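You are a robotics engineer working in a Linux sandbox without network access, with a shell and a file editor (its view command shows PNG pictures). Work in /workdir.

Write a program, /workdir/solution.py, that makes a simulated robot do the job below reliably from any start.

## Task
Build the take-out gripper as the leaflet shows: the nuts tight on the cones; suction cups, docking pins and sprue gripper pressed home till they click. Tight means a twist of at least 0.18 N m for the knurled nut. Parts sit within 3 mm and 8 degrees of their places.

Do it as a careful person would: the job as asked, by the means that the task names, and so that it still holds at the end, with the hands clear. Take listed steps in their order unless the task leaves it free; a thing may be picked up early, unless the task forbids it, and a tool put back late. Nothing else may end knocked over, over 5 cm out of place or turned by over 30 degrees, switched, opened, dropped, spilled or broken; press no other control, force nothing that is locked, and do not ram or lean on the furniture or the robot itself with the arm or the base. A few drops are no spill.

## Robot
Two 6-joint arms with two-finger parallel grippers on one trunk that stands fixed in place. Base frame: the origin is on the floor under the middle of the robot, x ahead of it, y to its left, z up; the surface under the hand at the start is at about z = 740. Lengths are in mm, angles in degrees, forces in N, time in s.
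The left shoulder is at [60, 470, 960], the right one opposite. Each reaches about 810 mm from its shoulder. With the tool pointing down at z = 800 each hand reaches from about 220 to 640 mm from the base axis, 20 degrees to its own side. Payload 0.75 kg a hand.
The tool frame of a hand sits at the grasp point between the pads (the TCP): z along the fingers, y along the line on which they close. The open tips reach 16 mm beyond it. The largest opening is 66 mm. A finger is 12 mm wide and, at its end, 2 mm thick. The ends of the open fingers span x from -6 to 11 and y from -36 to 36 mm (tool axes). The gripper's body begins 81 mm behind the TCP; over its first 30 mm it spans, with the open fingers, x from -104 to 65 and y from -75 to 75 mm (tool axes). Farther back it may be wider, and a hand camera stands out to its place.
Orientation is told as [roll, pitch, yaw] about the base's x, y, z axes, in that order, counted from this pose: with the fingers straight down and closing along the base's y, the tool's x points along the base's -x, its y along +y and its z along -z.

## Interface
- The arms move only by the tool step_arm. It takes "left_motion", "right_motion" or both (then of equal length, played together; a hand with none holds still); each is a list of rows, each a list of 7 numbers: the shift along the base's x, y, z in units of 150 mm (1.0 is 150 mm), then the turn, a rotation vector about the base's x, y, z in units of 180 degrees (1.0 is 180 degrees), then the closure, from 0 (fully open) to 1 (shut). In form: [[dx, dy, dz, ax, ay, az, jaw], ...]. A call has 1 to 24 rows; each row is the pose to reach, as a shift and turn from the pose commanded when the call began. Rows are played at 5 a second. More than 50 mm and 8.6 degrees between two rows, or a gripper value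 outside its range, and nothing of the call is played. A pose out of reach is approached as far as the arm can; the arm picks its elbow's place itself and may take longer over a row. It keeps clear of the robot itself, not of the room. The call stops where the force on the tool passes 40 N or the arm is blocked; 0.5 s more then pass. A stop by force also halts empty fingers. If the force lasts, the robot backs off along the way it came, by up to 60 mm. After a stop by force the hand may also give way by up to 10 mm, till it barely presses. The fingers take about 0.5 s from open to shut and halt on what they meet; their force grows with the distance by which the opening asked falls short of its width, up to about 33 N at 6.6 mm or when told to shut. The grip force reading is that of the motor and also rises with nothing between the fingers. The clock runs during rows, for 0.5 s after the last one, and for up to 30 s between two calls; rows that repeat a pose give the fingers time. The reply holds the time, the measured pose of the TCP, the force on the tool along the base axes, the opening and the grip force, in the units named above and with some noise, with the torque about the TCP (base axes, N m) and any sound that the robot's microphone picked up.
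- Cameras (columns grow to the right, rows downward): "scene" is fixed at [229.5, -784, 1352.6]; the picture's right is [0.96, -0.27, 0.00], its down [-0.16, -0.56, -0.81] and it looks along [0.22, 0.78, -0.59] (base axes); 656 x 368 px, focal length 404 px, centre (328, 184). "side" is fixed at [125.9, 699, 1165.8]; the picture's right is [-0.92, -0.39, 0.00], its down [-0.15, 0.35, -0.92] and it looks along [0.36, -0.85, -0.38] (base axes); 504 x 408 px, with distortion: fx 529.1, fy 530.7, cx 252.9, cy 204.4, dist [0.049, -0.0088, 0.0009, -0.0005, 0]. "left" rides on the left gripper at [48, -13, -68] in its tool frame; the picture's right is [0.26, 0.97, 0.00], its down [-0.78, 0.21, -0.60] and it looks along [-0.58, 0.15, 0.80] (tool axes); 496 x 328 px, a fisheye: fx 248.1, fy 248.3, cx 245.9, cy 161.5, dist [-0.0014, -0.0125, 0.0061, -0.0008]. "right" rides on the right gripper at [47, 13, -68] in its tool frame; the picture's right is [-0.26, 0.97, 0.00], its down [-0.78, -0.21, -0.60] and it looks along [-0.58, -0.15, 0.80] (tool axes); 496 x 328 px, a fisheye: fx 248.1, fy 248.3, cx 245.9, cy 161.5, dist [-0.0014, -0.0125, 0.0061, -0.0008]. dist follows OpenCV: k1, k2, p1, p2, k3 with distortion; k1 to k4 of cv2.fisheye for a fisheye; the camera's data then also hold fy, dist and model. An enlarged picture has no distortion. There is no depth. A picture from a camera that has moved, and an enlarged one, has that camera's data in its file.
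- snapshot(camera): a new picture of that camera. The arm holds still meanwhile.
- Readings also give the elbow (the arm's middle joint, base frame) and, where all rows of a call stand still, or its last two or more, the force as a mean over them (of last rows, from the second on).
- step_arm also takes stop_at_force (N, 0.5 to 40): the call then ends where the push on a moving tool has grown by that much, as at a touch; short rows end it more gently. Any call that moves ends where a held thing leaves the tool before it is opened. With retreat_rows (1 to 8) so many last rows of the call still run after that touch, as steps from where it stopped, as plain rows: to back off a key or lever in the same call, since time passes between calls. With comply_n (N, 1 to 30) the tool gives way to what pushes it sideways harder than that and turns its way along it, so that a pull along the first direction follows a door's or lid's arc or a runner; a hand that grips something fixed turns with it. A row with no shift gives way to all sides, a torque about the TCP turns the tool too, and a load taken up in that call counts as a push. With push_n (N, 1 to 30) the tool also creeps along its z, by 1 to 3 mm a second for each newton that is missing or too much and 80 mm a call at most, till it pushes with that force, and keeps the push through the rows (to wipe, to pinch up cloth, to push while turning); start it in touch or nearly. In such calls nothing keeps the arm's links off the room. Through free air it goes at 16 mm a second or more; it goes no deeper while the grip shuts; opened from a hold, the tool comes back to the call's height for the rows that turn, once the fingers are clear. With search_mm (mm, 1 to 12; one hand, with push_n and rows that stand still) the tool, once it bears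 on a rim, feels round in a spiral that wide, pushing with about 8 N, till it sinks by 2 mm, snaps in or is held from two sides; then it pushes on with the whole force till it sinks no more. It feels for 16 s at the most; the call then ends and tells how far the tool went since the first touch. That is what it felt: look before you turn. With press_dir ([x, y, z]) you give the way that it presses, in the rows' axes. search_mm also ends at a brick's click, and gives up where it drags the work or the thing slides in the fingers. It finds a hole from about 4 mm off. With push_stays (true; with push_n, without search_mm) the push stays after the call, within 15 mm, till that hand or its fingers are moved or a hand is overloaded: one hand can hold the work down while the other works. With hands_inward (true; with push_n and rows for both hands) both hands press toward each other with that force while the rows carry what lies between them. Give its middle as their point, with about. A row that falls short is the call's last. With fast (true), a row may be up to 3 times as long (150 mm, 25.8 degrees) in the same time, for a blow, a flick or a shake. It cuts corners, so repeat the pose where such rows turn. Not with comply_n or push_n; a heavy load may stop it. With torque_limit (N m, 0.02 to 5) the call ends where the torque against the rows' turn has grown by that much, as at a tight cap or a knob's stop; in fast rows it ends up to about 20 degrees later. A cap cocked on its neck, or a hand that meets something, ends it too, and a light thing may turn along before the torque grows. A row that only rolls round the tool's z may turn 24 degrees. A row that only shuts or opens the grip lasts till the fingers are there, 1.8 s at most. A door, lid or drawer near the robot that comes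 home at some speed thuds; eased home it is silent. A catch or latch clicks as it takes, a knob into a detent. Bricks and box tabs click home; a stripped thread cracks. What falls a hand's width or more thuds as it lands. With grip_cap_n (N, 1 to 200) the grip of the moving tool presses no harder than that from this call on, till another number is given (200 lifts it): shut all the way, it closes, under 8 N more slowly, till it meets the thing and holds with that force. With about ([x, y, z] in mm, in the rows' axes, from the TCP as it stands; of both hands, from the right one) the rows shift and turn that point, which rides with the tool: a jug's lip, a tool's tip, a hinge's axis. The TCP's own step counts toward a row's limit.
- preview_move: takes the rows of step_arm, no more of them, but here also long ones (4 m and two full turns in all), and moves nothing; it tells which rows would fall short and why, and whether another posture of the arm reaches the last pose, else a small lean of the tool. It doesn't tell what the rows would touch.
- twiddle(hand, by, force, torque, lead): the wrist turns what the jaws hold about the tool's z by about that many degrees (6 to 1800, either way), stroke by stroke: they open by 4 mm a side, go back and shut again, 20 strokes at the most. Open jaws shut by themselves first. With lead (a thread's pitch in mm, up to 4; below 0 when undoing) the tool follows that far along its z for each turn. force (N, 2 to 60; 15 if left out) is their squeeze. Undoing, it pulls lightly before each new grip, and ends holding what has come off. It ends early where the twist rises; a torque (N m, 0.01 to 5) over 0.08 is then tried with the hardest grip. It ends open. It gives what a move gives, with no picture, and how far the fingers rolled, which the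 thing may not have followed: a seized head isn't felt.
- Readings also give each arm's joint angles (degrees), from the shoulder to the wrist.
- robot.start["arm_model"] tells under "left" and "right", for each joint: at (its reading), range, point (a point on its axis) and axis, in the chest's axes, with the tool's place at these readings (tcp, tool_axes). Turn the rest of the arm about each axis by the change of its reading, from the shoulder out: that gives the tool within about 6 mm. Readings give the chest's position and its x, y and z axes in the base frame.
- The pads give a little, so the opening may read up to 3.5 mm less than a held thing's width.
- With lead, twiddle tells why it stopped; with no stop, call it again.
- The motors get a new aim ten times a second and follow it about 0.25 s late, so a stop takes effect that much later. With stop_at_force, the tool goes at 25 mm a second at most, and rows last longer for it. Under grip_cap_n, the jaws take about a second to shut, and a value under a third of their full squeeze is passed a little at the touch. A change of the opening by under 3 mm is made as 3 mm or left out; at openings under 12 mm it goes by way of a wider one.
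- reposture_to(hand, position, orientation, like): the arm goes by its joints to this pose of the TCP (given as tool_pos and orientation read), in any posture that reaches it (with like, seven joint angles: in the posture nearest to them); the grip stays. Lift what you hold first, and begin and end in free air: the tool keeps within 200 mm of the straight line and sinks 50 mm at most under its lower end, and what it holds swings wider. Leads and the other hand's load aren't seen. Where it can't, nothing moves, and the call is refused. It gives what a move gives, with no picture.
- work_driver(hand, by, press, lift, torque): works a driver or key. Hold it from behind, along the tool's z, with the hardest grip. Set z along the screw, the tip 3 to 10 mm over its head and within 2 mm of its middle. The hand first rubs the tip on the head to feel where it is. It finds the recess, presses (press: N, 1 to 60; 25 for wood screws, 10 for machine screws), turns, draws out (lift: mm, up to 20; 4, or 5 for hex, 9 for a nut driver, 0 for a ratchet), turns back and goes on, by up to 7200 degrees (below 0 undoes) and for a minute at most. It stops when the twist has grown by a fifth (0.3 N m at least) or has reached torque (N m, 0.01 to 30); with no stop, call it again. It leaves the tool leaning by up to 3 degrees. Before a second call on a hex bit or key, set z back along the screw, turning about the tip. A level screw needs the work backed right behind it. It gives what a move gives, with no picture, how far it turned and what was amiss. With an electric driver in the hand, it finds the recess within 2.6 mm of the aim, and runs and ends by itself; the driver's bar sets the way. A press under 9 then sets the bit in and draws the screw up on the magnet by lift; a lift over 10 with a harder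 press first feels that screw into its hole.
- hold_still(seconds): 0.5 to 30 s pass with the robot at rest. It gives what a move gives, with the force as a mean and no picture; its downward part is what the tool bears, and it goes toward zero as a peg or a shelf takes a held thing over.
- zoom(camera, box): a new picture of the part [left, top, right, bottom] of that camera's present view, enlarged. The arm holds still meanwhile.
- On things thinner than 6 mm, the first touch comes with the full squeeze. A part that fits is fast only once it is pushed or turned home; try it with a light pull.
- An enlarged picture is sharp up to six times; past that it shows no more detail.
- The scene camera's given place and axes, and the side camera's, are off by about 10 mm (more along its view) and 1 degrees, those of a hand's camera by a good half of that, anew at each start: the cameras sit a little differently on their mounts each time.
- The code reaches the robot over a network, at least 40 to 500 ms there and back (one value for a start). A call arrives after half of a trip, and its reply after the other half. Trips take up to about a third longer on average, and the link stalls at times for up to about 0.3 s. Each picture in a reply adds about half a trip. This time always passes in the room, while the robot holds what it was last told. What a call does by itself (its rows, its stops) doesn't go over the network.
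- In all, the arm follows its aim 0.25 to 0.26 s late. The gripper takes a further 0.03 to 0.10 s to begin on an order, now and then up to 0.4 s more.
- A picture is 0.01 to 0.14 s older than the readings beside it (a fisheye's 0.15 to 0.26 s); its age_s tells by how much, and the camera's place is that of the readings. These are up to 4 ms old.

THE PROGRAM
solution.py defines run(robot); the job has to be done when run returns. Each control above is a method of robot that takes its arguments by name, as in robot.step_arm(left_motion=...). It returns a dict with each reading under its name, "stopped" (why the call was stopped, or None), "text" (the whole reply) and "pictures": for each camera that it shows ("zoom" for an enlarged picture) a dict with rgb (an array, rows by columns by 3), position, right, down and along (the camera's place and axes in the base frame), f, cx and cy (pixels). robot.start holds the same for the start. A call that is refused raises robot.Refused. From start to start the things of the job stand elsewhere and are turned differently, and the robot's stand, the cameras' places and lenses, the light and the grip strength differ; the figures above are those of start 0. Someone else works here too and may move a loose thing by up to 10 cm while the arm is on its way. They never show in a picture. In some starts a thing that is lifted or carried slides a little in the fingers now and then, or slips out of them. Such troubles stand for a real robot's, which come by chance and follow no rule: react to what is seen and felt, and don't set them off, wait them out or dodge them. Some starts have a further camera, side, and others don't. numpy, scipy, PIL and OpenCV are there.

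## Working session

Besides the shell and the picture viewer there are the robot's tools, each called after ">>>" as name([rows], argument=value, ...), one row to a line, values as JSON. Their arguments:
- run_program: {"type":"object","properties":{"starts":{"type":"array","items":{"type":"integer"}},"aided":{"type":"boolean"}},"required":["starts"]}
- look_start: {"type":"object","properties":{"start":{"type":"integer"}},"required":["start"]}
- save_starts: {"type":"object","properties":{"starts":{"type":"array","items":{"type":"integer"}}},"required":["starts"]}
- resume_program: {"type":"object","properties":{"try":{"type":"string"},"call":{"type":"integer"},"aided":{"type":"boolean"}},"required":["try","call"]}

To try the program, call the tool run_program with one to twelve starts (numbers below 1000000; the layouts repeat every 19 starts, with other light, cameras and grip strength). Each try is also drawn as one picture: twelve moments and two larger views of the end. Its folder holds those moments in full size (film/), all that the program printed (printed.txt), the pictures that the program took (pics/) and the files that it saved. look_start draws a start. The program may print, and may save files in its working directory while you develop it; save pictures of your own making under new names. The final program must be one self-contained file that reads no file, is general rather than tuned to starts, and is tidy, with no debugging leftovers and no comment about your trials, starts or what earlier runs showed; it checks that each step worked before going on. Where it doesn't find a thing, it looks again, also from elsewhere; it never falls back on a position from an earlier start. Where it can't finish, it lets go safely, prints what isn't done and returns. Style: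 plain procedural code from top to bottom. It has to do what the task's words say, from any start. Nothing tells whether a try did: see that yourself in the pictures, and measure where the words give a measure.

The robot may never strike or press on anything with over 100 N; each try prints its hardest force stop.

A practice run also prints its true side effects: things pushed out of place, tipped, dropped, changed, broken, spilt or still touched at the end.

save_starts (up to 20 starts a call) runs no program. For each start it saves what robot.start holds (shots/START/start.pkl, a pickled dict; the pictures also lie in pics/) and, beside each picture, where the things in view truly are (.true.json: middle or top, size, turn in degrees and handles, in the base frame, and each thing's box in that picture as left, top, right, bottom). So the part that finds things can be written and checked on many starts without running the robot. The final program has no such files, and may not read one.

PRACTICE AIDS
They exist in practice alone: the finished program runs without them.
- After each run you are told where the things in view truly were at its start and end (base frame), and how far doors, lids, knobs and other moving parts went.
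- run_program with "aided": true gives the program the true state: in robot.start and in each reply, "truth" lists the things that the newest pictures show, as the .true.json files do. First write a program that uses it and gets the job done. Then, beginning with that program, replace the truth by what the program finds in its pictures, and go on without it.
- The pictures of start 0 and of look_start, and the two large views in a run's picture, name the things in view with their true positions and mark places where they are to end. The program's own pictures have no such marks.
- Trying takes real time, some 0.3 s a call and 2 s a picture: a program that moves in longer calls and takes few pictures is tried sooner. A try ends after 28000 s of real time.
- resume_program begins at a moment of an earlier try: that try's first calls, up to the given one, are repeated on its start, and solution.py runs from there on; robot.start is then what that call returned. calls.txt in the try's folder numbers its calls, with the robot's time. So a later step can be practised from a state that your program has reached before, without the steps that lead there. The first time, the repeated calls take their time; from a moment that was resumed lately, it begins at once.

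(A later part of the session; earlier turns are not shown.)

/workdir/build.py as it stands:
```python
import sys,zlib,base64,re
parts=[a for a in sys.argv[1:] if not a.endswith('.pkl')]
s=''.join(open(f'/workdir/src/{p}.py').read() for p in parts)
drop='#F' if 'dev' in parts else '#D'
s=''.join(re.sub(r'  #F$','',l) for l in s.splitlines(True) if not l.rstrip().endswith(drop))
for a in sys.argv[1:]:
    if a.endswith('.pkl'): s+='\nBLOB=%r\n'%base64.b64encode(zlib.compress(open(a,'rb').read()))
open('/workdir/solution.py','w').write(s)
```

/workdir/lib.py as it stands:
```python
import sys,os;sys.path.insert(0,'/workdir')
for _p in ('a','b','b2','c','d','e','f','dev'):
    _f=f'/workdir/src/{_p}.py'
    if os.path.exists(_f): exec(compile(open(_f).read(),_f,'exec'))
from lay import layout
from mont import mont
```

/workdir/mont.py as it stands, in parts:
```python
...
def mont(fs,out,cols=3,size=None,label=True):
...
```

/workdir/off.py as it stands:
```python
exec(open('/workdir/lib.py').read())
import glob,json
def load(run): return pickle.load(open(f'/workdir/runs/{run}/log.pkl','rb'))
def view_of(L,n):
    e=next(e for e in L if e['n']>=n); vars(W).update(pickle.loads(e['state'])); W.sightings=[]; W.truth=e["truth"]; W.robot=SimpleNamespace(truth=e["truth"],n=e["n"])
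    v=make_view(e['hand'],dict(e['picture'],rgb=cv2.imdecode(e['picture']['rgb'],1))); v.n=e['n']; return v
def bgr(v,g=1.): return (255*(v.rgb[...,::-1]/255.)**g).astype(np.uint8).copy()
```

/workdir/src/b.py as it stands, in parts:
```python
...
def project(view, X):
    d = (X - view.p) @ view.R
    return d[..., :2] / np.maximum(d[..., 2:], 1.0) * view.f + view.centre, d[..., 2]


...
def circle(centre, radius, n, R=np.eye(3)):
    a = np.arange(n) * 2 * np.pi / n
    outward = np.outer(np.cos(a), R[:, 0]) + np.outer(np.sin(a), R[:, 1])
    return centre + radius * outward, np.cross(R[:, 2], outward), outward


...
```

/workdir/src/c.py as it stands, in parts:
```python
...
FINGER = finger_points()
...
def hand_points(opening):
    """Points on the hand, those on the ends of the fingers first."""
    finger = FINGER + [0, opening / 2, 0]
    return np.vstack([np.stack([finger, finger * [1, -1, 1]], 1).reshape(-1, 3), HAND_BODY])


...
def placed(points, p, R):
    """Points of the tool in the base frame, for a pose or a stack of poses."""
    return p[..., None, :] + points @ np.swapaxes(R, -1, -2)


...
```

>>> resume_program(try="026_start149", call=48, aided=true)

```text
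start 149: the program ran to its end; ended at 132 s after 15 calls; force stops 0; side effects: none; picture: runs/031_start149/film.png
truly, at the start (base frame, mm): stand-off cone middle [344.0, 298.0, 751.0], turned -79.0 degrees; stand-off cone middle [590.0, 367.0, 751.0], turned -29.0 degrees; stand-off cone middle [543.0, 216.0, 751.0], turned -45.0 degrees; stand-off cone middle [610.0, 157.0, 751.0], turned -164.0 degrees; knurled nut middle [596.0, 288.0, 747.0], turned 70.0 degrees; suction cup middle [604.0, 7.0, 753.0], turned 49.0 degrees; knurled nut middle [384.0, 120.0, 747.0], turned 76.0 degrees; suction cup middle [518.0, -178.0, 753.0], turned 1.0 degrees; knurled nut middle [521.0, 427.0, 747.0], turned -142.0 degrees; suction cup middle [397.0, -261.0, 753.0], turned 11.0 degrees; knurled nut middle [405.0, 244.0, 747.0], turned 36.0 degrees; suction cup middle [325.0, -222.0, 753.0], turned -168.0 degrees; docking pin middle [370.0, -40.0, 786.0], turned -90.0 degrees; docking pin middle [370.0, -100.0, 786.0], turned -90.0 degrees; sprue gripper middle [595.0, -219.0, 780.0], turned 139.0 degrees
truly, at the end (base frame, mm): stand-off cone middle [344.0, 298.0, 751.0], turned -79.0 degrees; stand-off cone middle [590.0, 367.0, 751.0], turned -29.0 degrees; stand-off cone middle [543.0, 216.0, 751.0], turned -45.0 degrees; stand-off cone middle [610.0, 157.0, 751.0], turned -164.0 degrees; knurled nut middle [596.0, 288.0, 747.0], turned 70.0 degrees; suction cup middle [604.0, 7.0, 753.0], turned 49.0 degrees; knurled nut middle [384.0, 120.0, 747.0], turned 76.0 degrees; suction cup middle [518.0, -178.0, 753.0], turned 1.0 degrees; knurled nut middle [521.0, 427.0, 747.0], turned -142.0 degrees; suction cup middle [397.0, -261.0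, 753.0], turned 11.0 degrees; knurled nut middle [405.0, 244.0, 747.0], turned 36.0 degrees; suction cup middle [325.0, -222.0, 753.0], turned -168.0 degrees; docking pin middle [370.0, -40.0, 786.0], turned -90.0 degrees; docking pin middle [370.0, -100.0, 786.0], turned -90.0 degrees; sprue gripper middle [595.0, -219.0, 780.0], turned 139.0 degrees; leaflet middle [760.0, -67.0, 873.0], turned -86.0 degrees
```

```bash
cd /workdir; cat > t32.py <<'EOF'
from off import *
S=pickle.load(open('runs/031_start149/snaps.pkl','rb')); ims=[]
for spin,(p,R),cp,cR,f,c,rgb in S:
    v=SimpleNamespace(p=cp,R=cR,f=f,centre=c); u,d=project(v,p+R@(0,0,-35.)); w=int(75*f/d); k=500/(2*w)
    im=(255*(rgb[...,::-1]/255.)**0.45).astype(np.uint8)
    im=cv2.warpAffine(im,np.array([[k,0,250-k*u[0]],[0,k,250-k*u[1]]]),(500,500),flags=cv2.INTER_CUBIC)
    for q in project(v,placed(hand_points(34)[:2*len(FINGER)],p,R))[0]: cv2.circle(im,tuple((250+k*(q-u)).astype(int)),1,(0,255,0),-1)
    ims.append(im)
mont(ims,'v/a.png',3)
EOF
python3 t32.py
```

```text
(no output)
```

View /workdir/v/a.png

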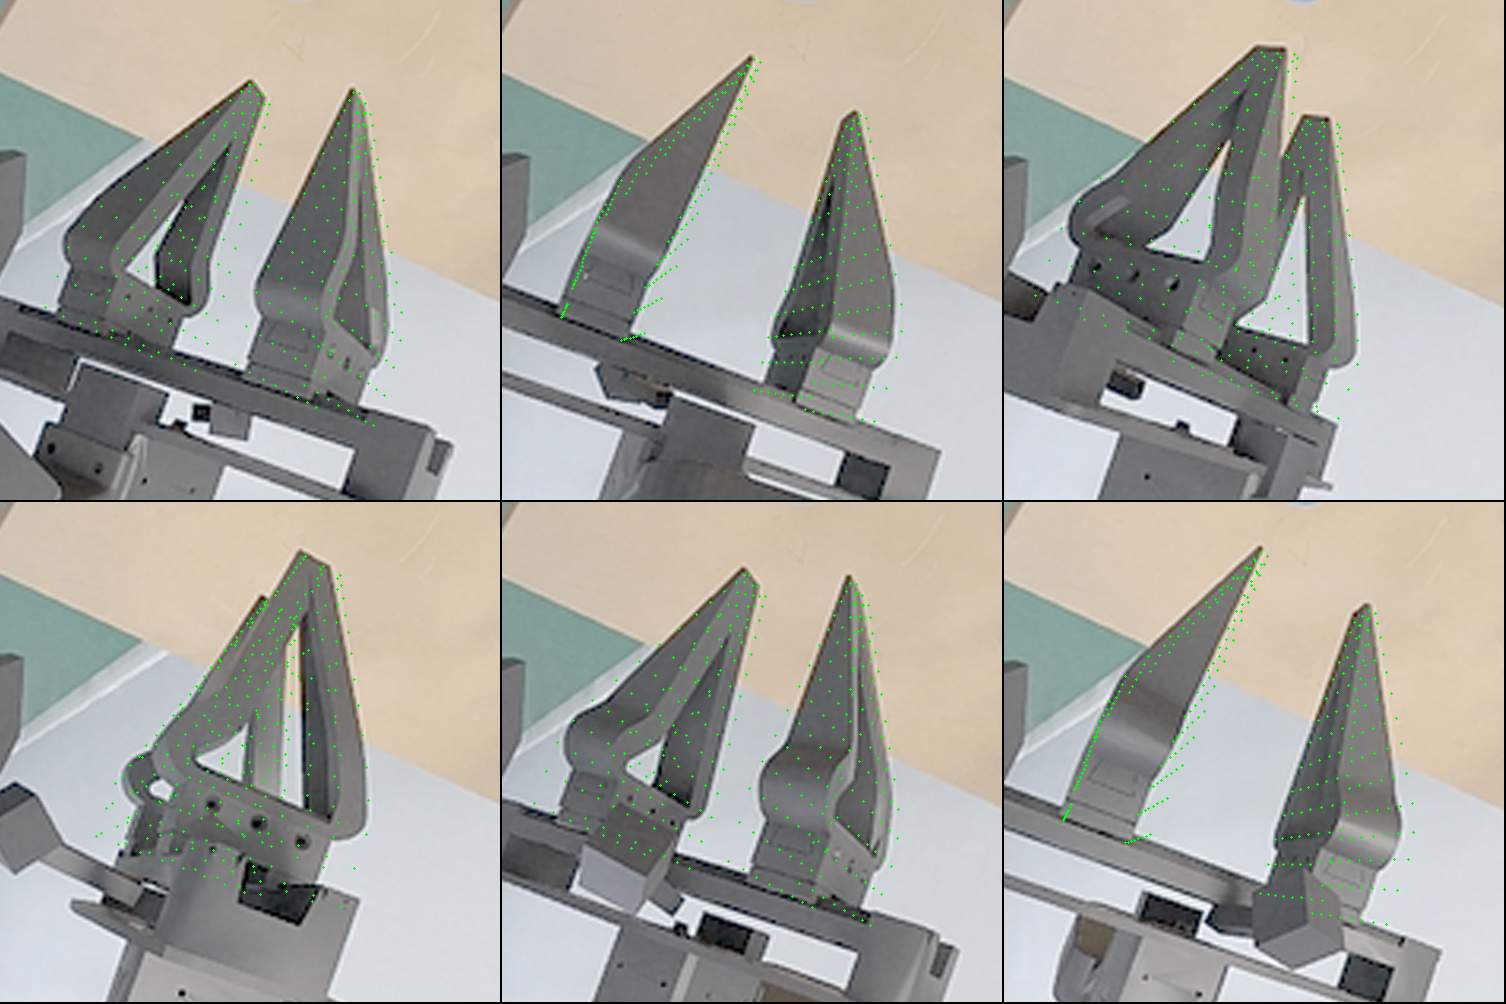

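```bash
cd /workdir && python3 build.py a b b2 c d e f && md5sum solution.py old/final_v9.py && python3 chk.py | grep -v shadow; wc solution.py; grep -n -i -E "truth|pickle|open\(|np\.save|imwrite|debug|start [0-9]+|trial" solution.py | head -20
```

```text
53b73bcb3432c30b48a88c07048bda23  solution.py
53b73bcb3432c30b48a88c07048bda23  old/final_v9.py
unused top ['run']
attrs never read set()
lines 2270 longest [120, 120, 120, 119, 119, 119, 118, 118] over120 0
[]
  2270  13871 103860 solution.py
```

```bash
cd /workdir && sed -n 1,620p solution.py
```

```text
"""Builds the take-out gripper: cones, knurled nuts, sprue gripper, suction cups, docking pins.

Lengths are in mm and angles in radians.  Poses are true poses in the base frame: the arms'
readings are corrected by a model that is fitted to pictures of the base plate as the work goes on.
"""
from types import SimpleNamespace

import cv2
import numpy as np
from scipy.optimize import linear_sum_assignment
from scipy.spatial.transform import Rotation

rad = np.radians
UP = np.array([0.0, 0.0, 1.0])
HANDS = ("left", "right")

# The arms.
SHOULDER = {"left": np.array([60.0, 470.0, 960.0]), "right": np.array([60.0, -470.0, 960.0])}
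UPPER_ARM, FOREARM, HAND_LENGTH, ELBOW_BEND = 305.94, 300.0, 199.7, np.arctan2(60, 300)
REACH, UTMOST_REACH = 593.0, 599.0
JOINT_LOW = rad([-170, -95, 15, -150, 12, -168])
JOINT_HIGH = rad([170, 70, 170, 150, 118, 168])
PLAY = rad([0.26, 0.18, 0.40, 0.09, 0.09, 0.28])      # how far friction lets each joint trail its command
PLAY_SPREAD = rad([0.05, 0.12, 0.08, 0.04, 0.04, 0.06])
DEAD_BAND = rad([0.025, 0.025, 0.03, 0.08, 0.06, 0.15])
STIFFNESS = np.array([90.0, 260.0, 230.0, 25.0, 80.0, 10.0])      # N m per radian
WRIST = np.array([0, 0, 0, 1, 1, 0])      # the joints that swing the tool
FULL_OPENING = 66.0

# Spread of the error model: joint offsets, sag, camera mount (shift, turn), shoulder shift.
ARM_SPREAD = np.r_[[rad(2.5)] * 6, [rad(0.1)] * 2, [6.0] * 3, [rad(0.7)] * 3, [3.0] * 3]

W = SimpleNamespace()       # all that is known about the robot and the work


class Trouble(Exception):
    """A step did not work."""


# ---------------------------------------------------------------- geometry

def unit(v):
    return v / np.maximum(np.linalg.norm(v, axis=-1, keepdims=True), 1e-9)


def norm(v):
    return float(np.linalg.norm(v))


def turn(vector):
    return cv2.Rodrigues(np.asarray(vector, float))[0]


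def turn_vector(R):
    return Rotation.from_matrix(R).as_rotvec()


def about_z(a):
    c, s = np.cos(a), np.sin(a)
    return np.array([[c, -s, 0], [s, c, 0], [0, 0, 1.0]])


def about_y(a):
    c, s = np.cos(a), np.sin(a)
    return np.array([[c, 0, s], [0, 1.0, 0], [-s, 0, c]])


def wrap(a, period=2 * np.pi):
    return (a + period / 2) % period - period / 2


def bearing(hand, p):
    """Compass direction of a point as seen from a shoulder."""
    return np.arctan2(p[1] - SHOULDER[hand][1], p[0] - SHOULDER[hand][0])


def attitude(heading, tilt, flip=0):
    """Tool axes with the fingers leaning by tilt toward heading and closing along a level line."""
    return about_z(heading) @ about_y(np.pi - tilt) @ about_z(np.pi * flip)


# ---------------------------------------------------------------- kinematics

def chain(hand, q):
    """Tool pose, and the axis and a point of every joint."""
    R1 = about_z(q[0])
    R3 = R1 @ about_y(q[1] + q[2])
    R4 = R3 @ about_z(q[3])
    R = R4 @ about_y(q[4]) @ about_z(q[5])
    shoulder = SHOULDER[hand]
    elbow = shoulder + UPPER_ARM * (R1 @ about_y(q[1] + ELBOW_BEND))[:, 2]
    wrist = elbow + FOREARM * R3[:, 2]
    axes = np.array([UP, R1[:, 1], R1[:, 1], R3[:, 2], R4[:, 1], R[:, 2]])
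    return wrist + HAND_LENGTH * R[:, 2], R, axes, np.array([shoulder, shoulder, elbow, wrist, wrist, wrist])


def forward(hand, q):
    return chain(hand, q)[:2]


def stretch(hand, p, R):
    """The distance from shoulder to wrist.  This and what follows take single poses or stacks of them."""
    return np.linalg.norm(p - HAND_LENGTH * R[..., 2] - SHOULDER[hand], axis=-1)


def inverse(hand, p, R):
    x, y, z = (p - HAND_LENGTH * R[..., 2] - SHOULDER[hand]).T
    d = np.minimum(stretch(hand, p, R), UPPER_ARM + FOREARM - 1e-3)
    heading, slope = np.arctan2(y, x), np.arctan2(np.hypot(x, y), z)
    spare = UPPER_ARM ** 2 - FOREARM ** 2
    upper = slope - np.arccos(np.clip((d * d + spare) / (2 * UPPER_ARM * d), -1, 1))
    lower = slope + np.arccos(np.clip((d * d - spare) / (2 * FOREARM * d), -1, 1))
    c, s, cl, sl = np.cos(heading), np.sin(heading), np.cos(lower), np.sin(lower)
    M = np.einsum("ij...,...jk->ik...", [[c * cl, s * cl, -sl], [-s, c, 0 * c], [c * sl, s * sl, cl]], R)
    return np.array([heading, upper - ELBOW_BEND, lower - upper + ELBOW_BEND, np.arctan2(M[1, 2], M[0, 2]),
                     np.arccos(np.clip(M[2, 2], -1, 1)), np.arctan2(M[2, 1], -M[2, 0])]).T


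def weight_torques(q):
    """Rough torque of the arm's own weight on shoulder and elbow, N m."""
    q = q.T
    upper, lower = q[1] + ELBOW_BEND, q[1] + q[2]
    hand = np.sin(lower) * np.cos(q[4]) + np.cos(lower) * np.sin(q[4]) * np.cos(q[3])
    elbow = 4.3 * np.sin(lower) + 0.9 * hand
    return np.array([6.9 * np.sin(upper) + elbow, elbow]).T


def joint_errors(hand, q):
    model = W.arm[hand].model
    error = model[:6] + 0 * q
    error[..., 1:3] += model[6:8] * weight_torques(q)
    return error


def joints_for(hand, p, R):
    """The readings at which the tool truly has this pose."""
    q = inverse(hand, p - W.arm[hand].model[14:17], R)
    return q - joint_errors(hand, q)


def reachable(hand, p, R, reach=REACH):
    q = joints_for(hand, p, R)
    return (stretch(hand, p - W.arm[hand].model[14:17], R) < reach) & ((q > JOINT_LOW) & (q < JOINT_HIGH)).all(-1)


def true_pose(hand, q=None):
    q = W.arm[hand].q if q is None else q
    p, R = forward(hand, q + joint_errors(hand, q))
    return p + W.arm[hand].model[14:17], R


def true_camera(hand, q):
    arm = W.arm[hand]
    p, R = true_pose(hand, q)
    return p + R @ (arm.mount_p + arm.model[8:11]), R @ turn(arm.model[11:14]) @ arm.mount_R


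# ---------------------------------------------------------------- moving

def call(control, **arguments):
    try:
        return getattr(W.robot, control)(**arguments)
    except W.robot.Refused as refusal:
        raise Trouble(f"{control} was refused: {refusal}")


def read_pose(reply, hand):
    R = Rotation.from_euler("xyz", reply[hand + "_orientation"], degrees=True).as_matrix()
    return np.array(reply[hand + "_tool_pos"], float), R @ np.diag([-1.0, 1.0, -1.0])


def note_reply(reply):
    W.reply = reply
    for hand in HANDS:
        arm = W.arm[hand]
        arm.q = inverse(hand, *read_pose(reply, hand))
        arm.gap = reply[hand + "_finger_gap"]
        if arm.held:
            p, R = true_pose(hand)
            arm.held.foot, arm.held.R = p + R @ arm.grip.foot, R @ arm.grip.R
    sounds = [line for line in reply.get("text", "").split("\n") if line.startswith("heard")]
    W.clicked = W.clicked or any("snap" in sound for sound in sounds)


def rows_along(hand, commands, fast):
    """Poses along a line of joint commands, close enough together to be rows."""
    poses = []
    for q0, q1 in zip(commands, commands[1:]):
        for n in range(1, 200):
            part = [forward(hand, q0 + (q1 - q0) * k / n) for k in range(n + 1)]
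            if all(norm(a[0] - b[0]) < 46 and np.trace(a[1] @ b[1].T) > 1 + 2 * np.cos(rad(24 if fast else 8.3))
                   for a, b in zip(part, part[1:])):
                break
        poses += part[1:]
    return poses


def play_poses(hand, poses, origin, **options):
    arm = W.arm[hand]
    rows = [[float(x) for x in (*((p - origin[0]) / 150), *(turn_vector(R @ origin[1].T) / np.pi), arm.jaw)]
            for p, R in poses]
    options = {name: value for name, value in options.items() if value}
    note_reply(call("step_arm", **{hand + "_motion": rows}, **options))
    return W.reply


def lead(arm, q, way):
    """How far the commands must exceed these readings, against the arm's weight and, on its way, its friction."""
    shoulder, elbow = weight_torques(q)
    sag = rad([0, -0.1 - 0.13 * shoulder, 0.08 - 0.16 * elbow, 0, 0, 0])
    return sag + way * (arm.play + rad([0, 0.065 * shoulder, 0, 0, 0, 0]))


def pose_variance(shift, angle):
    return np.diag([shift] * 3 + [rad(angle)] * 3) ** 2


def learn_friction(hand, before, way):
    """A Kalman filter for the pose that the arm is really commanded to and for each joint's play."""
    arm = W.arm[hand]
    arm.doubt[:6, :6] += pose_variance(0.1, 0.03)
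    turned = (way != 0) & (np.abs(arm.q - before) > rad(0.1))
    if not turned.any():
        return
    p, R, axes, pivots = chain(hand, arm.command)
    by_pose = np.linalg.inv(np.vstack([np.cross(axes, p - pivots).T, (axes @ R).T]))[turned]
    H = np.hstack([by_pose, np.diag(way)[turned]])
    surprise = (arm.command - arm.q - lead(arm, arm.q, way))[turned]
    noise = by_pose @ pose_variance(0.7, 0.15) @ by_pose.T + rad(0.12) ** 2 * np.eye(len(H))
    spread = H @ arm.doubt @ H.T + noise
    spread += noise * max(surprise @ np.linalg.solve(spread, surprise) / (3 * len(H)) - 1, 0)
    gain = arm.doubt @ H.T @ np.linalg.inv(spread)
    change = gain @ surprise
    arm.command = inverse(hand, p - change[:3], R @ turn(-change[3:6]))
    arm.play = np.clip(arm.play + change[6:], 0, PLAY + 4 * PLAY_SPREAD)
    arm.doubt -= gain @ H @ arm.doubt


def assume_command(arm, command, shift, angle):
    """Take the arm's command to be this one, give or take so many mm and degrees."""
    arm.command, arm.push = command, 0.0
    arm.doubt[:6], arm.doubt[:, :6] = 0.0, 0.0
    arm.doubt[:6, :6] = pose_variance(shift, angle)


def resync(arm):
    """After a stop the commanded pose is roughly the measured one."""
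    assume_command(arm, arm.q.copy(), 5.0, 1.0)


def give_under_push(hand, q):
    """How far the joints give for each newton with which the tool pushes straight down."""
    p, _, axes, pivots = chain(hand, q)
    return -np.cross(axes, p - pivots)[:, 2] / 1000 / STIFFNESS


def play_commands(hand, commands, rest, **options):
    """Send the joints' commands along a line, and hold the last for so many rows more."""
    arm = W.arm[hand]
    poses = rows_along(hand, [arm.command] + commands, options.get("fast"))
    poses += poses[-1:] * rest
    origin = forward(hand, arm.command)
    for first in range(0, len(poses), 24):
        reply = play_poses(hand, poses[first:first + 24], origin, **options)
        if reply["stopped"] or "out of reach" in reply["text"]:
            resync(arm)
            raise Trouble(f"the {hand} hand was stopped: {reply['stopped'] or 'out of reach'}")
        origin = poses[first:first + 24][-1]
    arm.command = commands[-1]


def drive(hand, path, rest=0, free=True, push=0.0, **options):
    """Take the joints' readings along a path, leading each joint by its friction and by a downward push."""
    arm = W.arm[hand]
    before, q, way, commands = arm.q, arm.q, np.zeros(6), []
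    plain = arm.command - arm.push * give_under_push(hand, arm.q)
    for target, force in zip(path, np.linspace(arm.push, push, len(path) + 1)[1:]):
        moving = np.abs(target - q) > DEAD_BAND
        way, q = np.where(moving, np.sign(target - q), way), np.where(moving, target, q)
        plain = np.where(moving, q + lead(arm, q, way), plain)
        commands.append(plain + force * give_under_push(hand, q))
    play_commands(hand, commands, rest, **options)
    arm.push = push
    if free:
        learn_friction(hand, before, way)


def straight(hand, p, R, step=25.0):
    """Joint readings along the straight line from where the tool is to a pose."""
    p0, R0 = true_pose(hand)
    swing = turn_vector(R @ R0.T)
    n = int(max(norm(p - p0) / step, norm(swing) / rad(6))) + 1
    return [joints_for(hand, p0 + (p - p0) * k / n, turn(swing * k / n) @ R0) for k in range(1, n + 1)]


def glide(hand, p, R, step=25.0, **options):
    drive(hand, straight(hand, p, R, step), **options)


def tool_point(hand, point):
    p, R = true_pose(hand)
    return p + R @ point


def levers(hand, point):
    """How a point of the tool moves with each joint."""
    q = W.arm[hand].q
    p, R, axes, pivots = chain(hand, q + joint_errors(hand, q))
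    return np.cross(axes, p + R @ point - pivots).T


def fine_step(hand, point, shift):
    """Turns of shoulder and wrist that shift a point of the tool; friction holds the other joints still."""
    J = levers(hand, point) * (0, 1, 0, 1, 1, 0)
    return np.linalg.solve(J.T @ J + 100 * np.eye(6), J.T @ shift)


def nudge(hand, point, shift, push=0.0):
    """Shift a point of the tool a little, and add to its downward push; the shoulder never turns back."""
    arm, step = W.arm[hand], fine_step(hand, point, shift)
    step[1] = max(step[1], 0.0)
    play_commands(hand, [arm.command + step + push * give_under_push(hand, arm.q)], 2 if push else 1)


def take_up_slack(hand):
    """Bring the shoulder's command to where the joint is just about to sink."""
    arm = W.arm[hand]
    slack = (arm.q + lead(arm, arm.q, 1) - arm.command)[1]
    if slack > rad(0.25):
        play_commands(hand, [arm.command + (0, slack - rad(0.1), 0, 0, 0, 0)], 0)


def creep(hand, point, goal, stride=4.0, force=5.0):
    """Lower a point of the tool to a goal step by step; False if something holds it up with about this force."""
    if tool_point(hand, point)[2] > goal[2] + 0.7:
        take_up_slack(hand)
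    behind = -1.5
    for _ in range(25):
        miss = goal - tool_point(hand, point)
        if miss[2] > -0.7:
            break
        drop = min(-miss[2] + 0.3, stride)
        nudge(hand, point, np.r_[0.7 * miss[:2], -drop])
        sunk = goal[2] - miss[2] - tool_point(hand, point)[2]
        behind = 0.0 if sunk > 0.6 * drop else behind + drop - sunk
        if behind * 1000 * STIFFNESS[1] / levers(hand, point)[2, 1] ** 2 > force:
            return False
    return True


def steer(hand, point, goal, tolerance):
    """Turn the wrist till a point of the tool is over a goal; it sticks and jumps, so this may take a few tries."""
    for _ in range(6):
        miss = goal - tool_point(hand, point)
        if norm(miss[:2]) < tolerance or miss[2] > -1.0:
            return
        nudge(hand, point, miss * (0.8, 0.8, 0))


def stir(hand, point, goal, radius, drop):
    """Swing a point of the tool once round a small circle about a goal while its command sinks."""
    miss = goal - tool_point(hand, point)
    centre = W.arm[hand].command + fine_step(hand, point, np.r_[0.7 * miss[:2], -drop])
    ring = [centre + WRIST * fine_step(hand, point, shift) for shift in circle(0 * UP, radius, 8)[0]]
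    play_commands(hand, ring + ring[:1] + [centre], 1)


def relax(hand):
    """Command the joints to where they are, so that the tool presses on nothing."""
    arm = W.arm[hand]
    arm.push = 0.0
    play_commands(hand, [arm.q + lead(arm, arm.q, 0)], 1)


def order_opening(hand, opening):
    """The fingers go to this opening during the next move."""
    W.arm[hand].jaw = float(np.clip(1 - opening / FULL_OPENING, 0, 1))


def set_opening(hand, opening):
    order_opening(hand, opening)
    pose = forward(hand, W.arm[hand].command)
    if play_poses(hand, [pose] * 3, pose)["stopped"]:
        resync(W.arm[hand])


def take_over(hand):
    """Give the arm a known command, the one that holds it where it is."""
    arm = W.arm[hand]
    command = arm.q + lead(arm, arm.q, 0)
    p, R = forward(hand, command)
    angles = Rotation.from_matrix(R @ np.diag([-1.0, 1.0, -1.0])).as_euler("xyz", degrees=True)
    try:
        note_reply(call("reposture_to", hand=hand, position=p.tolist(), orientation=angles.tolist(),
                        like=W.reply[hand + "_joint angles"]))
    except Trouble:
        return
    if W.reply["stopped"]:
        resync(arm)
    else:
        assume_command(arm, command, 0.5, 0.1)


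def begin(robot):
    W.robot, W.arm, W.sightings, W.parts, W.places, W.clicked = robot, {}, [], [], list_places(), False
    W.last_seen, W.vain_searches, W.balks, W.hooked = {}, 0, [], []
    W.plate, W.leaflet = np.array([455.0, 0.0, PLATE_Z, 0.0]), np.array([800.0, 0.0, 0.0])
    for hand in HANDS:
        p, R = read_pose(robot.start, hand)
        picture = robot.start["pictures"][hand]
        W.arm[hand] = SimpleNamespace(model=np.zeros(len(ARM_SPREAD)), jaw=0.0, held=None, grip=None, at_place=None,
                                      failures=0, play=PLAY, doubt=np.diag(np.r_[np.zeros(6), PLAY_SPREAD ** 2]),
                                      mount_p=R.T @ (picture["position"] - p), mount_R=R.T @ picture_axes(picture))
    note_reply(robot.start)
    for hand in HANDS:
        resync(W.arm[hand])
        take_over(hand)

# ---------------------------------------------------------------- pictures

WIDE = (70.0, 0.0, 420.0, 250.0)

# The base plate, measured from the middle of its top face.
TABLE_Z, PLATE_Z = 740.0, 790.0
PLATE_HALF = np.array([67.5, 120.0])
STUDS = [np.array([x, y, 0.0]) for x in (42.0, -42.0) for y in (43.5, -43.5)]
STUD_HEIGHT, TIP_FOOT, TIP_RADIUS = 56.25, 42.0, 3.45
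HOLES, HOLE_RADIUS = [np.array([0.0, y, 0.0]) for y in (-100.0, 0.0, 100.0)], 5.25
PLATE_SPREAD = np.array([100.0, 100.0, 2.0, rad(4)])
ENOUGH_EDGES = (50, 75, 150, 500), (42, 60, 60, 200)      # of so many edge points in view, so many must fit


def picture_axes(picture):
    U, _, V = np.linalg.svd(np.column_stack([picture["right"], picture["down"], picture["along"]]))
    return U @ V


def ramp(x, low, high):
    return np.clip((x - low) / (high - low), 0, 1).astype(np.float32)


def table_colour(rgb):
    x = rgb[::4, ::4].reshape(-1, 3) + 1.0
    u, v = np.log(x[:, 0] / x[:, 1]), np.log(x[:, 1] / x[:, 2])
    brown = (u > 0.12) & (u < 0.55) & (v > 0.12) & (v < 0.55) & (x[:, 0] > 50)
    return np.median(x[brown], 0) if brown.sum() > 150 else np.array([160.0, 120.0, 88.0])


def make_view(hand, picture):
    """A picture with its camera's pose and, for each material, how much every pixel looks like it."""
    arm = W.arm[hand]
    R = picture_axes(picture) @ arm.mount_R.T
    q = inverse(hand, picture["position"] - R @ arm.mount_p, R)
    rgb = picture["rgb"].astype(np.float32)
    table = table_colour(rgb)
    soft = cv2.GaussianBlur(rgb, (0, 0), 0.8) + 6
    u = np.log(soft[..., 0] / soft[..., 1]) - np.log(table[0] / table[1])
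    v = np.log(soft[..., 1] / soft[..., 2]) - np.log(table[1] / table[2])
    light = soft.mean(2) / table.mean()
    looks = {"plate": ramp(u + v, 0, -0.55) * ramp(light, 0.35, 0.75) * ramp(u + v, -1.15, -0.9),
             "gold": ramp(v, -0.15, 0.45) * ramp(u, 0.35, 0.15) * ramp(u, -0.4, -0.25),
             "white": ramp(u + v, -0.05, -0.4) * ramp(light, 0.4, 0.75) * ramp(u + v, -1.0, -0.75),
             "red": ramp(u, 0.1, 0.6) * ramp(v, 0.35, 0.15),
             "blue": ramp(u, -0.3, -0.75) * ramp(v, -0.35, -0.6),
             "green": ramp(u, -0.3, -0.75) * ramp(v, -0.25, -0.05),
             "table": ramp(np.hypot(u, v), 0.3, 0.18),
             "any": np.full(u.shape, 0.6, np.float32)}
    black = (light < 0.45) & (np.abs(u + 0.22) < 0.25) & (np.abs(v + 0.25) < 0.25)
    fingers = cv2.morphologyEx(black.astype(np.uint8), cv2.MORPH_OPEN, np.ones((13, 13)))
    p, R = true_camera(hand, q)
    return SimpleNamespace(hand=hand, q=q, p=p, R=R, f=picture["f"], rgb=rgb, looks=looks, light=light, hidden=None,
                           centre=np.array([picture["cx"], picture["cy"]]) - 0.5, picture=picture,
                           free=cv2.dilate(fingers, np.ones((7, 7))) == 0)


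def look(hand):
    return make_view(hand, call("zoom", camera=hand, box=list(WIDE))["pictures"]["zoom"])


def project(view, X):
    d = (X - view.p) @ view.R
    return d[..., :2] / np.maximum(d[..., 2:], 1.0) * view.f + view.centre, d[..., 2]


def in_picture(view, uv, depth, border=3):
    height, width = view.light.shape
    return (depth > 20) & (uv > border).all(-1) & (uv < [width - 1 - border, height - 1 - border]).all(-1)


def sample(image, uv):
    uv = uv.astype(np.float32)
    return cv2.remap(image, uv[..., 0], uv[..., 1], cv2.INTER_LINEAR, borderMode=cv2.BORDER_REPLICATE)


def step_down(F):
    return (F[:, 2:-14] + F[:, 4:-12] + F[:, 6:-10] - F[:, 10:-6] - F[:, 12:-4] - F[:, 14:-2]) / 3


def find_edges(view, uv, normal, material, reach, fringe):
    """How far along its normal the edge of the material lies from each point, and how clear it is.

    A shiny part mirrors its surroundings in a fringe of so many pixels; there any sharp edge counts.
    """
    t = np.arange(-reach - 4 - fringe, reach + 4.01, 0.5)
    points = uv[:, None] + normal[:, None] * t[None, :, None]
    F = np.zeros(points.shape[:2], np.float32)
    for name in set(material):
        F[material == name] = sample(view.looks[name], points[material == name])
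    drop, t = step_down(F), t[8:-8]
    if fringe:
        colour = np.log(sample(view.rgb, points) + 12)
        sharp = np.linalg.norm(colour[:, 5:-11] + colour[:, 7:-9] - colour[:, 9:-7] - colour[:, 11:-5], axis=2)
        behind = np.max([np.roll(F, k, 1) for k in range(2 * fringe + 1)], 0)[:, 6:-10]
        drop = 0.4 * np.maximum(drop, 0) + 0.6 * np.tanh(sharp / 0.5) * behind * (1 - 0.6 * F[:, 14:-2])
        drop, t = drop[:, 2 * fringe:], t[2 * fringe:]
    best = np.argmax(drop * (1 - 0.4 * (t / reach) ** 2), 1)
    near = np.arange(-3, 3.01, 0.5)
    C = sample(view.rgb, uv[:, None] + normal[:, None] * (t[best][:, None] + near)[..., None])
    contrast = unit(C[:, :3].mean(1) - C[:, -3:].mean(1))
    weight = np.maximum(-np.einsum("ntc,nc->nt", np.diff(C, axis=1), contrast), 0) ** 2 + 1e-6
    return t[best] + (weight * (near[1:] - 0.25)).sum(1) / weight.sum(1), drop[np.arange(len(uv)), best]


def measure_edges(view, X, tangent, outward, material, reach, fringe=0):
    """Compare the edges of a model with the picture; the Jacobian is that of a shift of each point."""
    uv, depth = project(view, X)
    seen = in_picture(view, uv, depth)
    seen[seen] = view.free[uv[seen, 1].astype(int), uv[seen, 0].astype(int)]
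    if seen.sum() < 8:
        return None
    X, uv, depth = X[seen], uv[seen], depth[seen]
    normal = unit(project(view, X + 0.1 * tangent[seen])[0] - uv)[:, ::-1] * [1, -1]
    normal *= np.sign(((project(view, X + 0.1 * outward[seen])[0] - uv) * normal).sum(1))[:, None]
    offset, strength = find_edges(view, uv, normal, material[seen], reach, fringe)
    J = np.column_stack([normal, -((uv - view.centre) * normal).sum(1) / view.f]) * (view.f / depth)[:, None]
    return SimpleNamespace(X=X, offset=offset, strength=strength, J=J @ view.R.T)


def robust_step(edges, J, reach, prior, so_far):
    """One step of a fit to edges, of which some may be false."""
    step, spread = np.zeros(J.shape[1]), max(0.6, reach / 4)
    for k in range(8):
        miss = (edges.offset - J @ step) / (spread * (3 if k < 2 else 1))
        weight = ramp(edges.strength, 0.08, 0.28) / (1 + miss ** 2) ** 2 / spread ** 2
        edges.information = J.T @ (J * weight[:, None])
        step = np.linalg.solve(edges.information + prior, J.T @ (weight * edges.offset) - prior @ so_far)
    edges.good = (np.abs(edges.offset - J @ step) < 1.2) & (edges.strength > 0.15)
    return step


def circle(centre, radius, n, R=np.eye(3)):
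    a = np.arange(n) * 2 * np.pi / n
    outward = np.outer(np.cos(a), R[:, 0]) + np.outer(np.sin(a), R[:, 1])
    return centre + radius * outward, np.cross(R[:, 2], outward), outward


def frustum_outline(eye, foot, R, z0, r0, z1, r1, n=24):
    """Points, tangents and outward directions along the outline of a frustum."""
    axis, slope, pieces = R[:, 2], (r0 - r1) / (z1 - z0), []
    for z, r, sign in ((z0, r0, -1), (z1, r1, 1)):
        X, tangent, outward = circle(foot + z * axis, r, n, R)
        face_seen = (eye - X) @ axis * sign > 0
        rim = face_seen != (((eye - X) * (outward + slope * axis)).sum(1) > 0)
        pieces.append((X[rim], tangent[rim], np.where(face_seen[rim, None], outward[rim], sign * axis)))
    e = (eye - foot - z0 * axis) @ R
    cosine = (r0 - slope * e[2]) / max(np.hypot(e[0], e[1]), 1e-6)
    if abs(cosine) < 0.97:
        m = max(1, int((z1 - z0) / 1.5))
        for sign in (1, -1):
            a = np.arctan2(e[1], e[0]) + sign * np.arccos(cosine)
            outward = R @ [np.cos(a), np.sin(a), 0]
            low, high = foot + z0 * axis + r0 * outward, foot + z1 * axis + r1 * outward
            pieces.append((low + np.outer((np.arange(m) + 0.5) / m, high - low),
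                           np.tile(unit(high - low), (m, 1)), np.tile(outward, (m, 1))))
    return [np.vstack(x) for x in zip(*pieces)]


# ---------------------------------------------------------------- the plate, and the arms' errors

def on_plate(point):
    return W.plate[:3] + about_z(W.plate[3]) @ point


def plate_edges(eye):
    """The plate's rim, its holes and the brass tips of its studs."""
    R, pieces = about_z(W.plate[3]), []
    corners = [on_plate(np.r_[PLATE_HALF * s, 0]) for s in ((1, 1), (-1, 1), (-1, -1), (1, -1))]
    for a, b in zip(corners, corners[1:] + corners[:1]):
        m, along = int(norm(b - a) / 4), unit(b - a)
        pieces.append((a + np.outer((np.arange(m) + 0.5) / m, b - a), np.tile(along, (m, 1)),
                       np.tile(np.cross(along, UP), (m, 1)), ["plate"] * m))
    for hole in HOLES:
        X, tangent, outward = circle(on_plate(hole), HOLE_RADIUS, 16)
        pieces.append((X, tangent, -outward, ["plate"] * 16))
    for stud in STUDS:
        foot, top = on_plate(stud), STUD_HEIGHT - 2
        X, tangent, outward = frustum_outline(eye, foot, R, TIP_FOOT + 1, TIP_RADIUS, top, TIP_RADIUS)
        keep = np.abs(tangent[:, 2]) > 0.5
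        pieces.append((X[keep], tangent[keep], outward[keep], ["gold"] * keep.sum()))
        X, tangent, outward = frustum_outline(eye, foot, R, top, TIP_RADIUS, STUD_HEIGHT, TIP_RADIUS - 1.2, 16)
        keep = ((eye - X) * (X - foot))[:, :2].sum(1) < 0
        pieces.append((X[keep], tangent[keep], outward[keep], ["gold"] * keep.sum()))
    return [np.concatenate(x) for x in zip(*pieces)]


def fit_camera(view, reaches, shift, swing):
    """The view with its camera moved so that the plate falls on its picture."""
    fitted, x = SimpleNamespace(**vars(view)), np.zeros(6)
    prior = np.diag([shift ** -2] * 3 + [swing ** -2] * 3)
    for reach in reaches:
        edges = measure_edges(fitted, *plate_edges(fitted.p), reach)
        if edges is None:
            return None
        x += robust_step(edges, -np.column_stack([edges.J, np.cross(edges.X - fitted.p, edges.J)]), reach, prior, x)
        fitted.p, fitted.R = view.p + x[:3], turn(x[3:]) @ view.R
    fitted.edges = edges
    return fitted


def search_plate(view, span):
```

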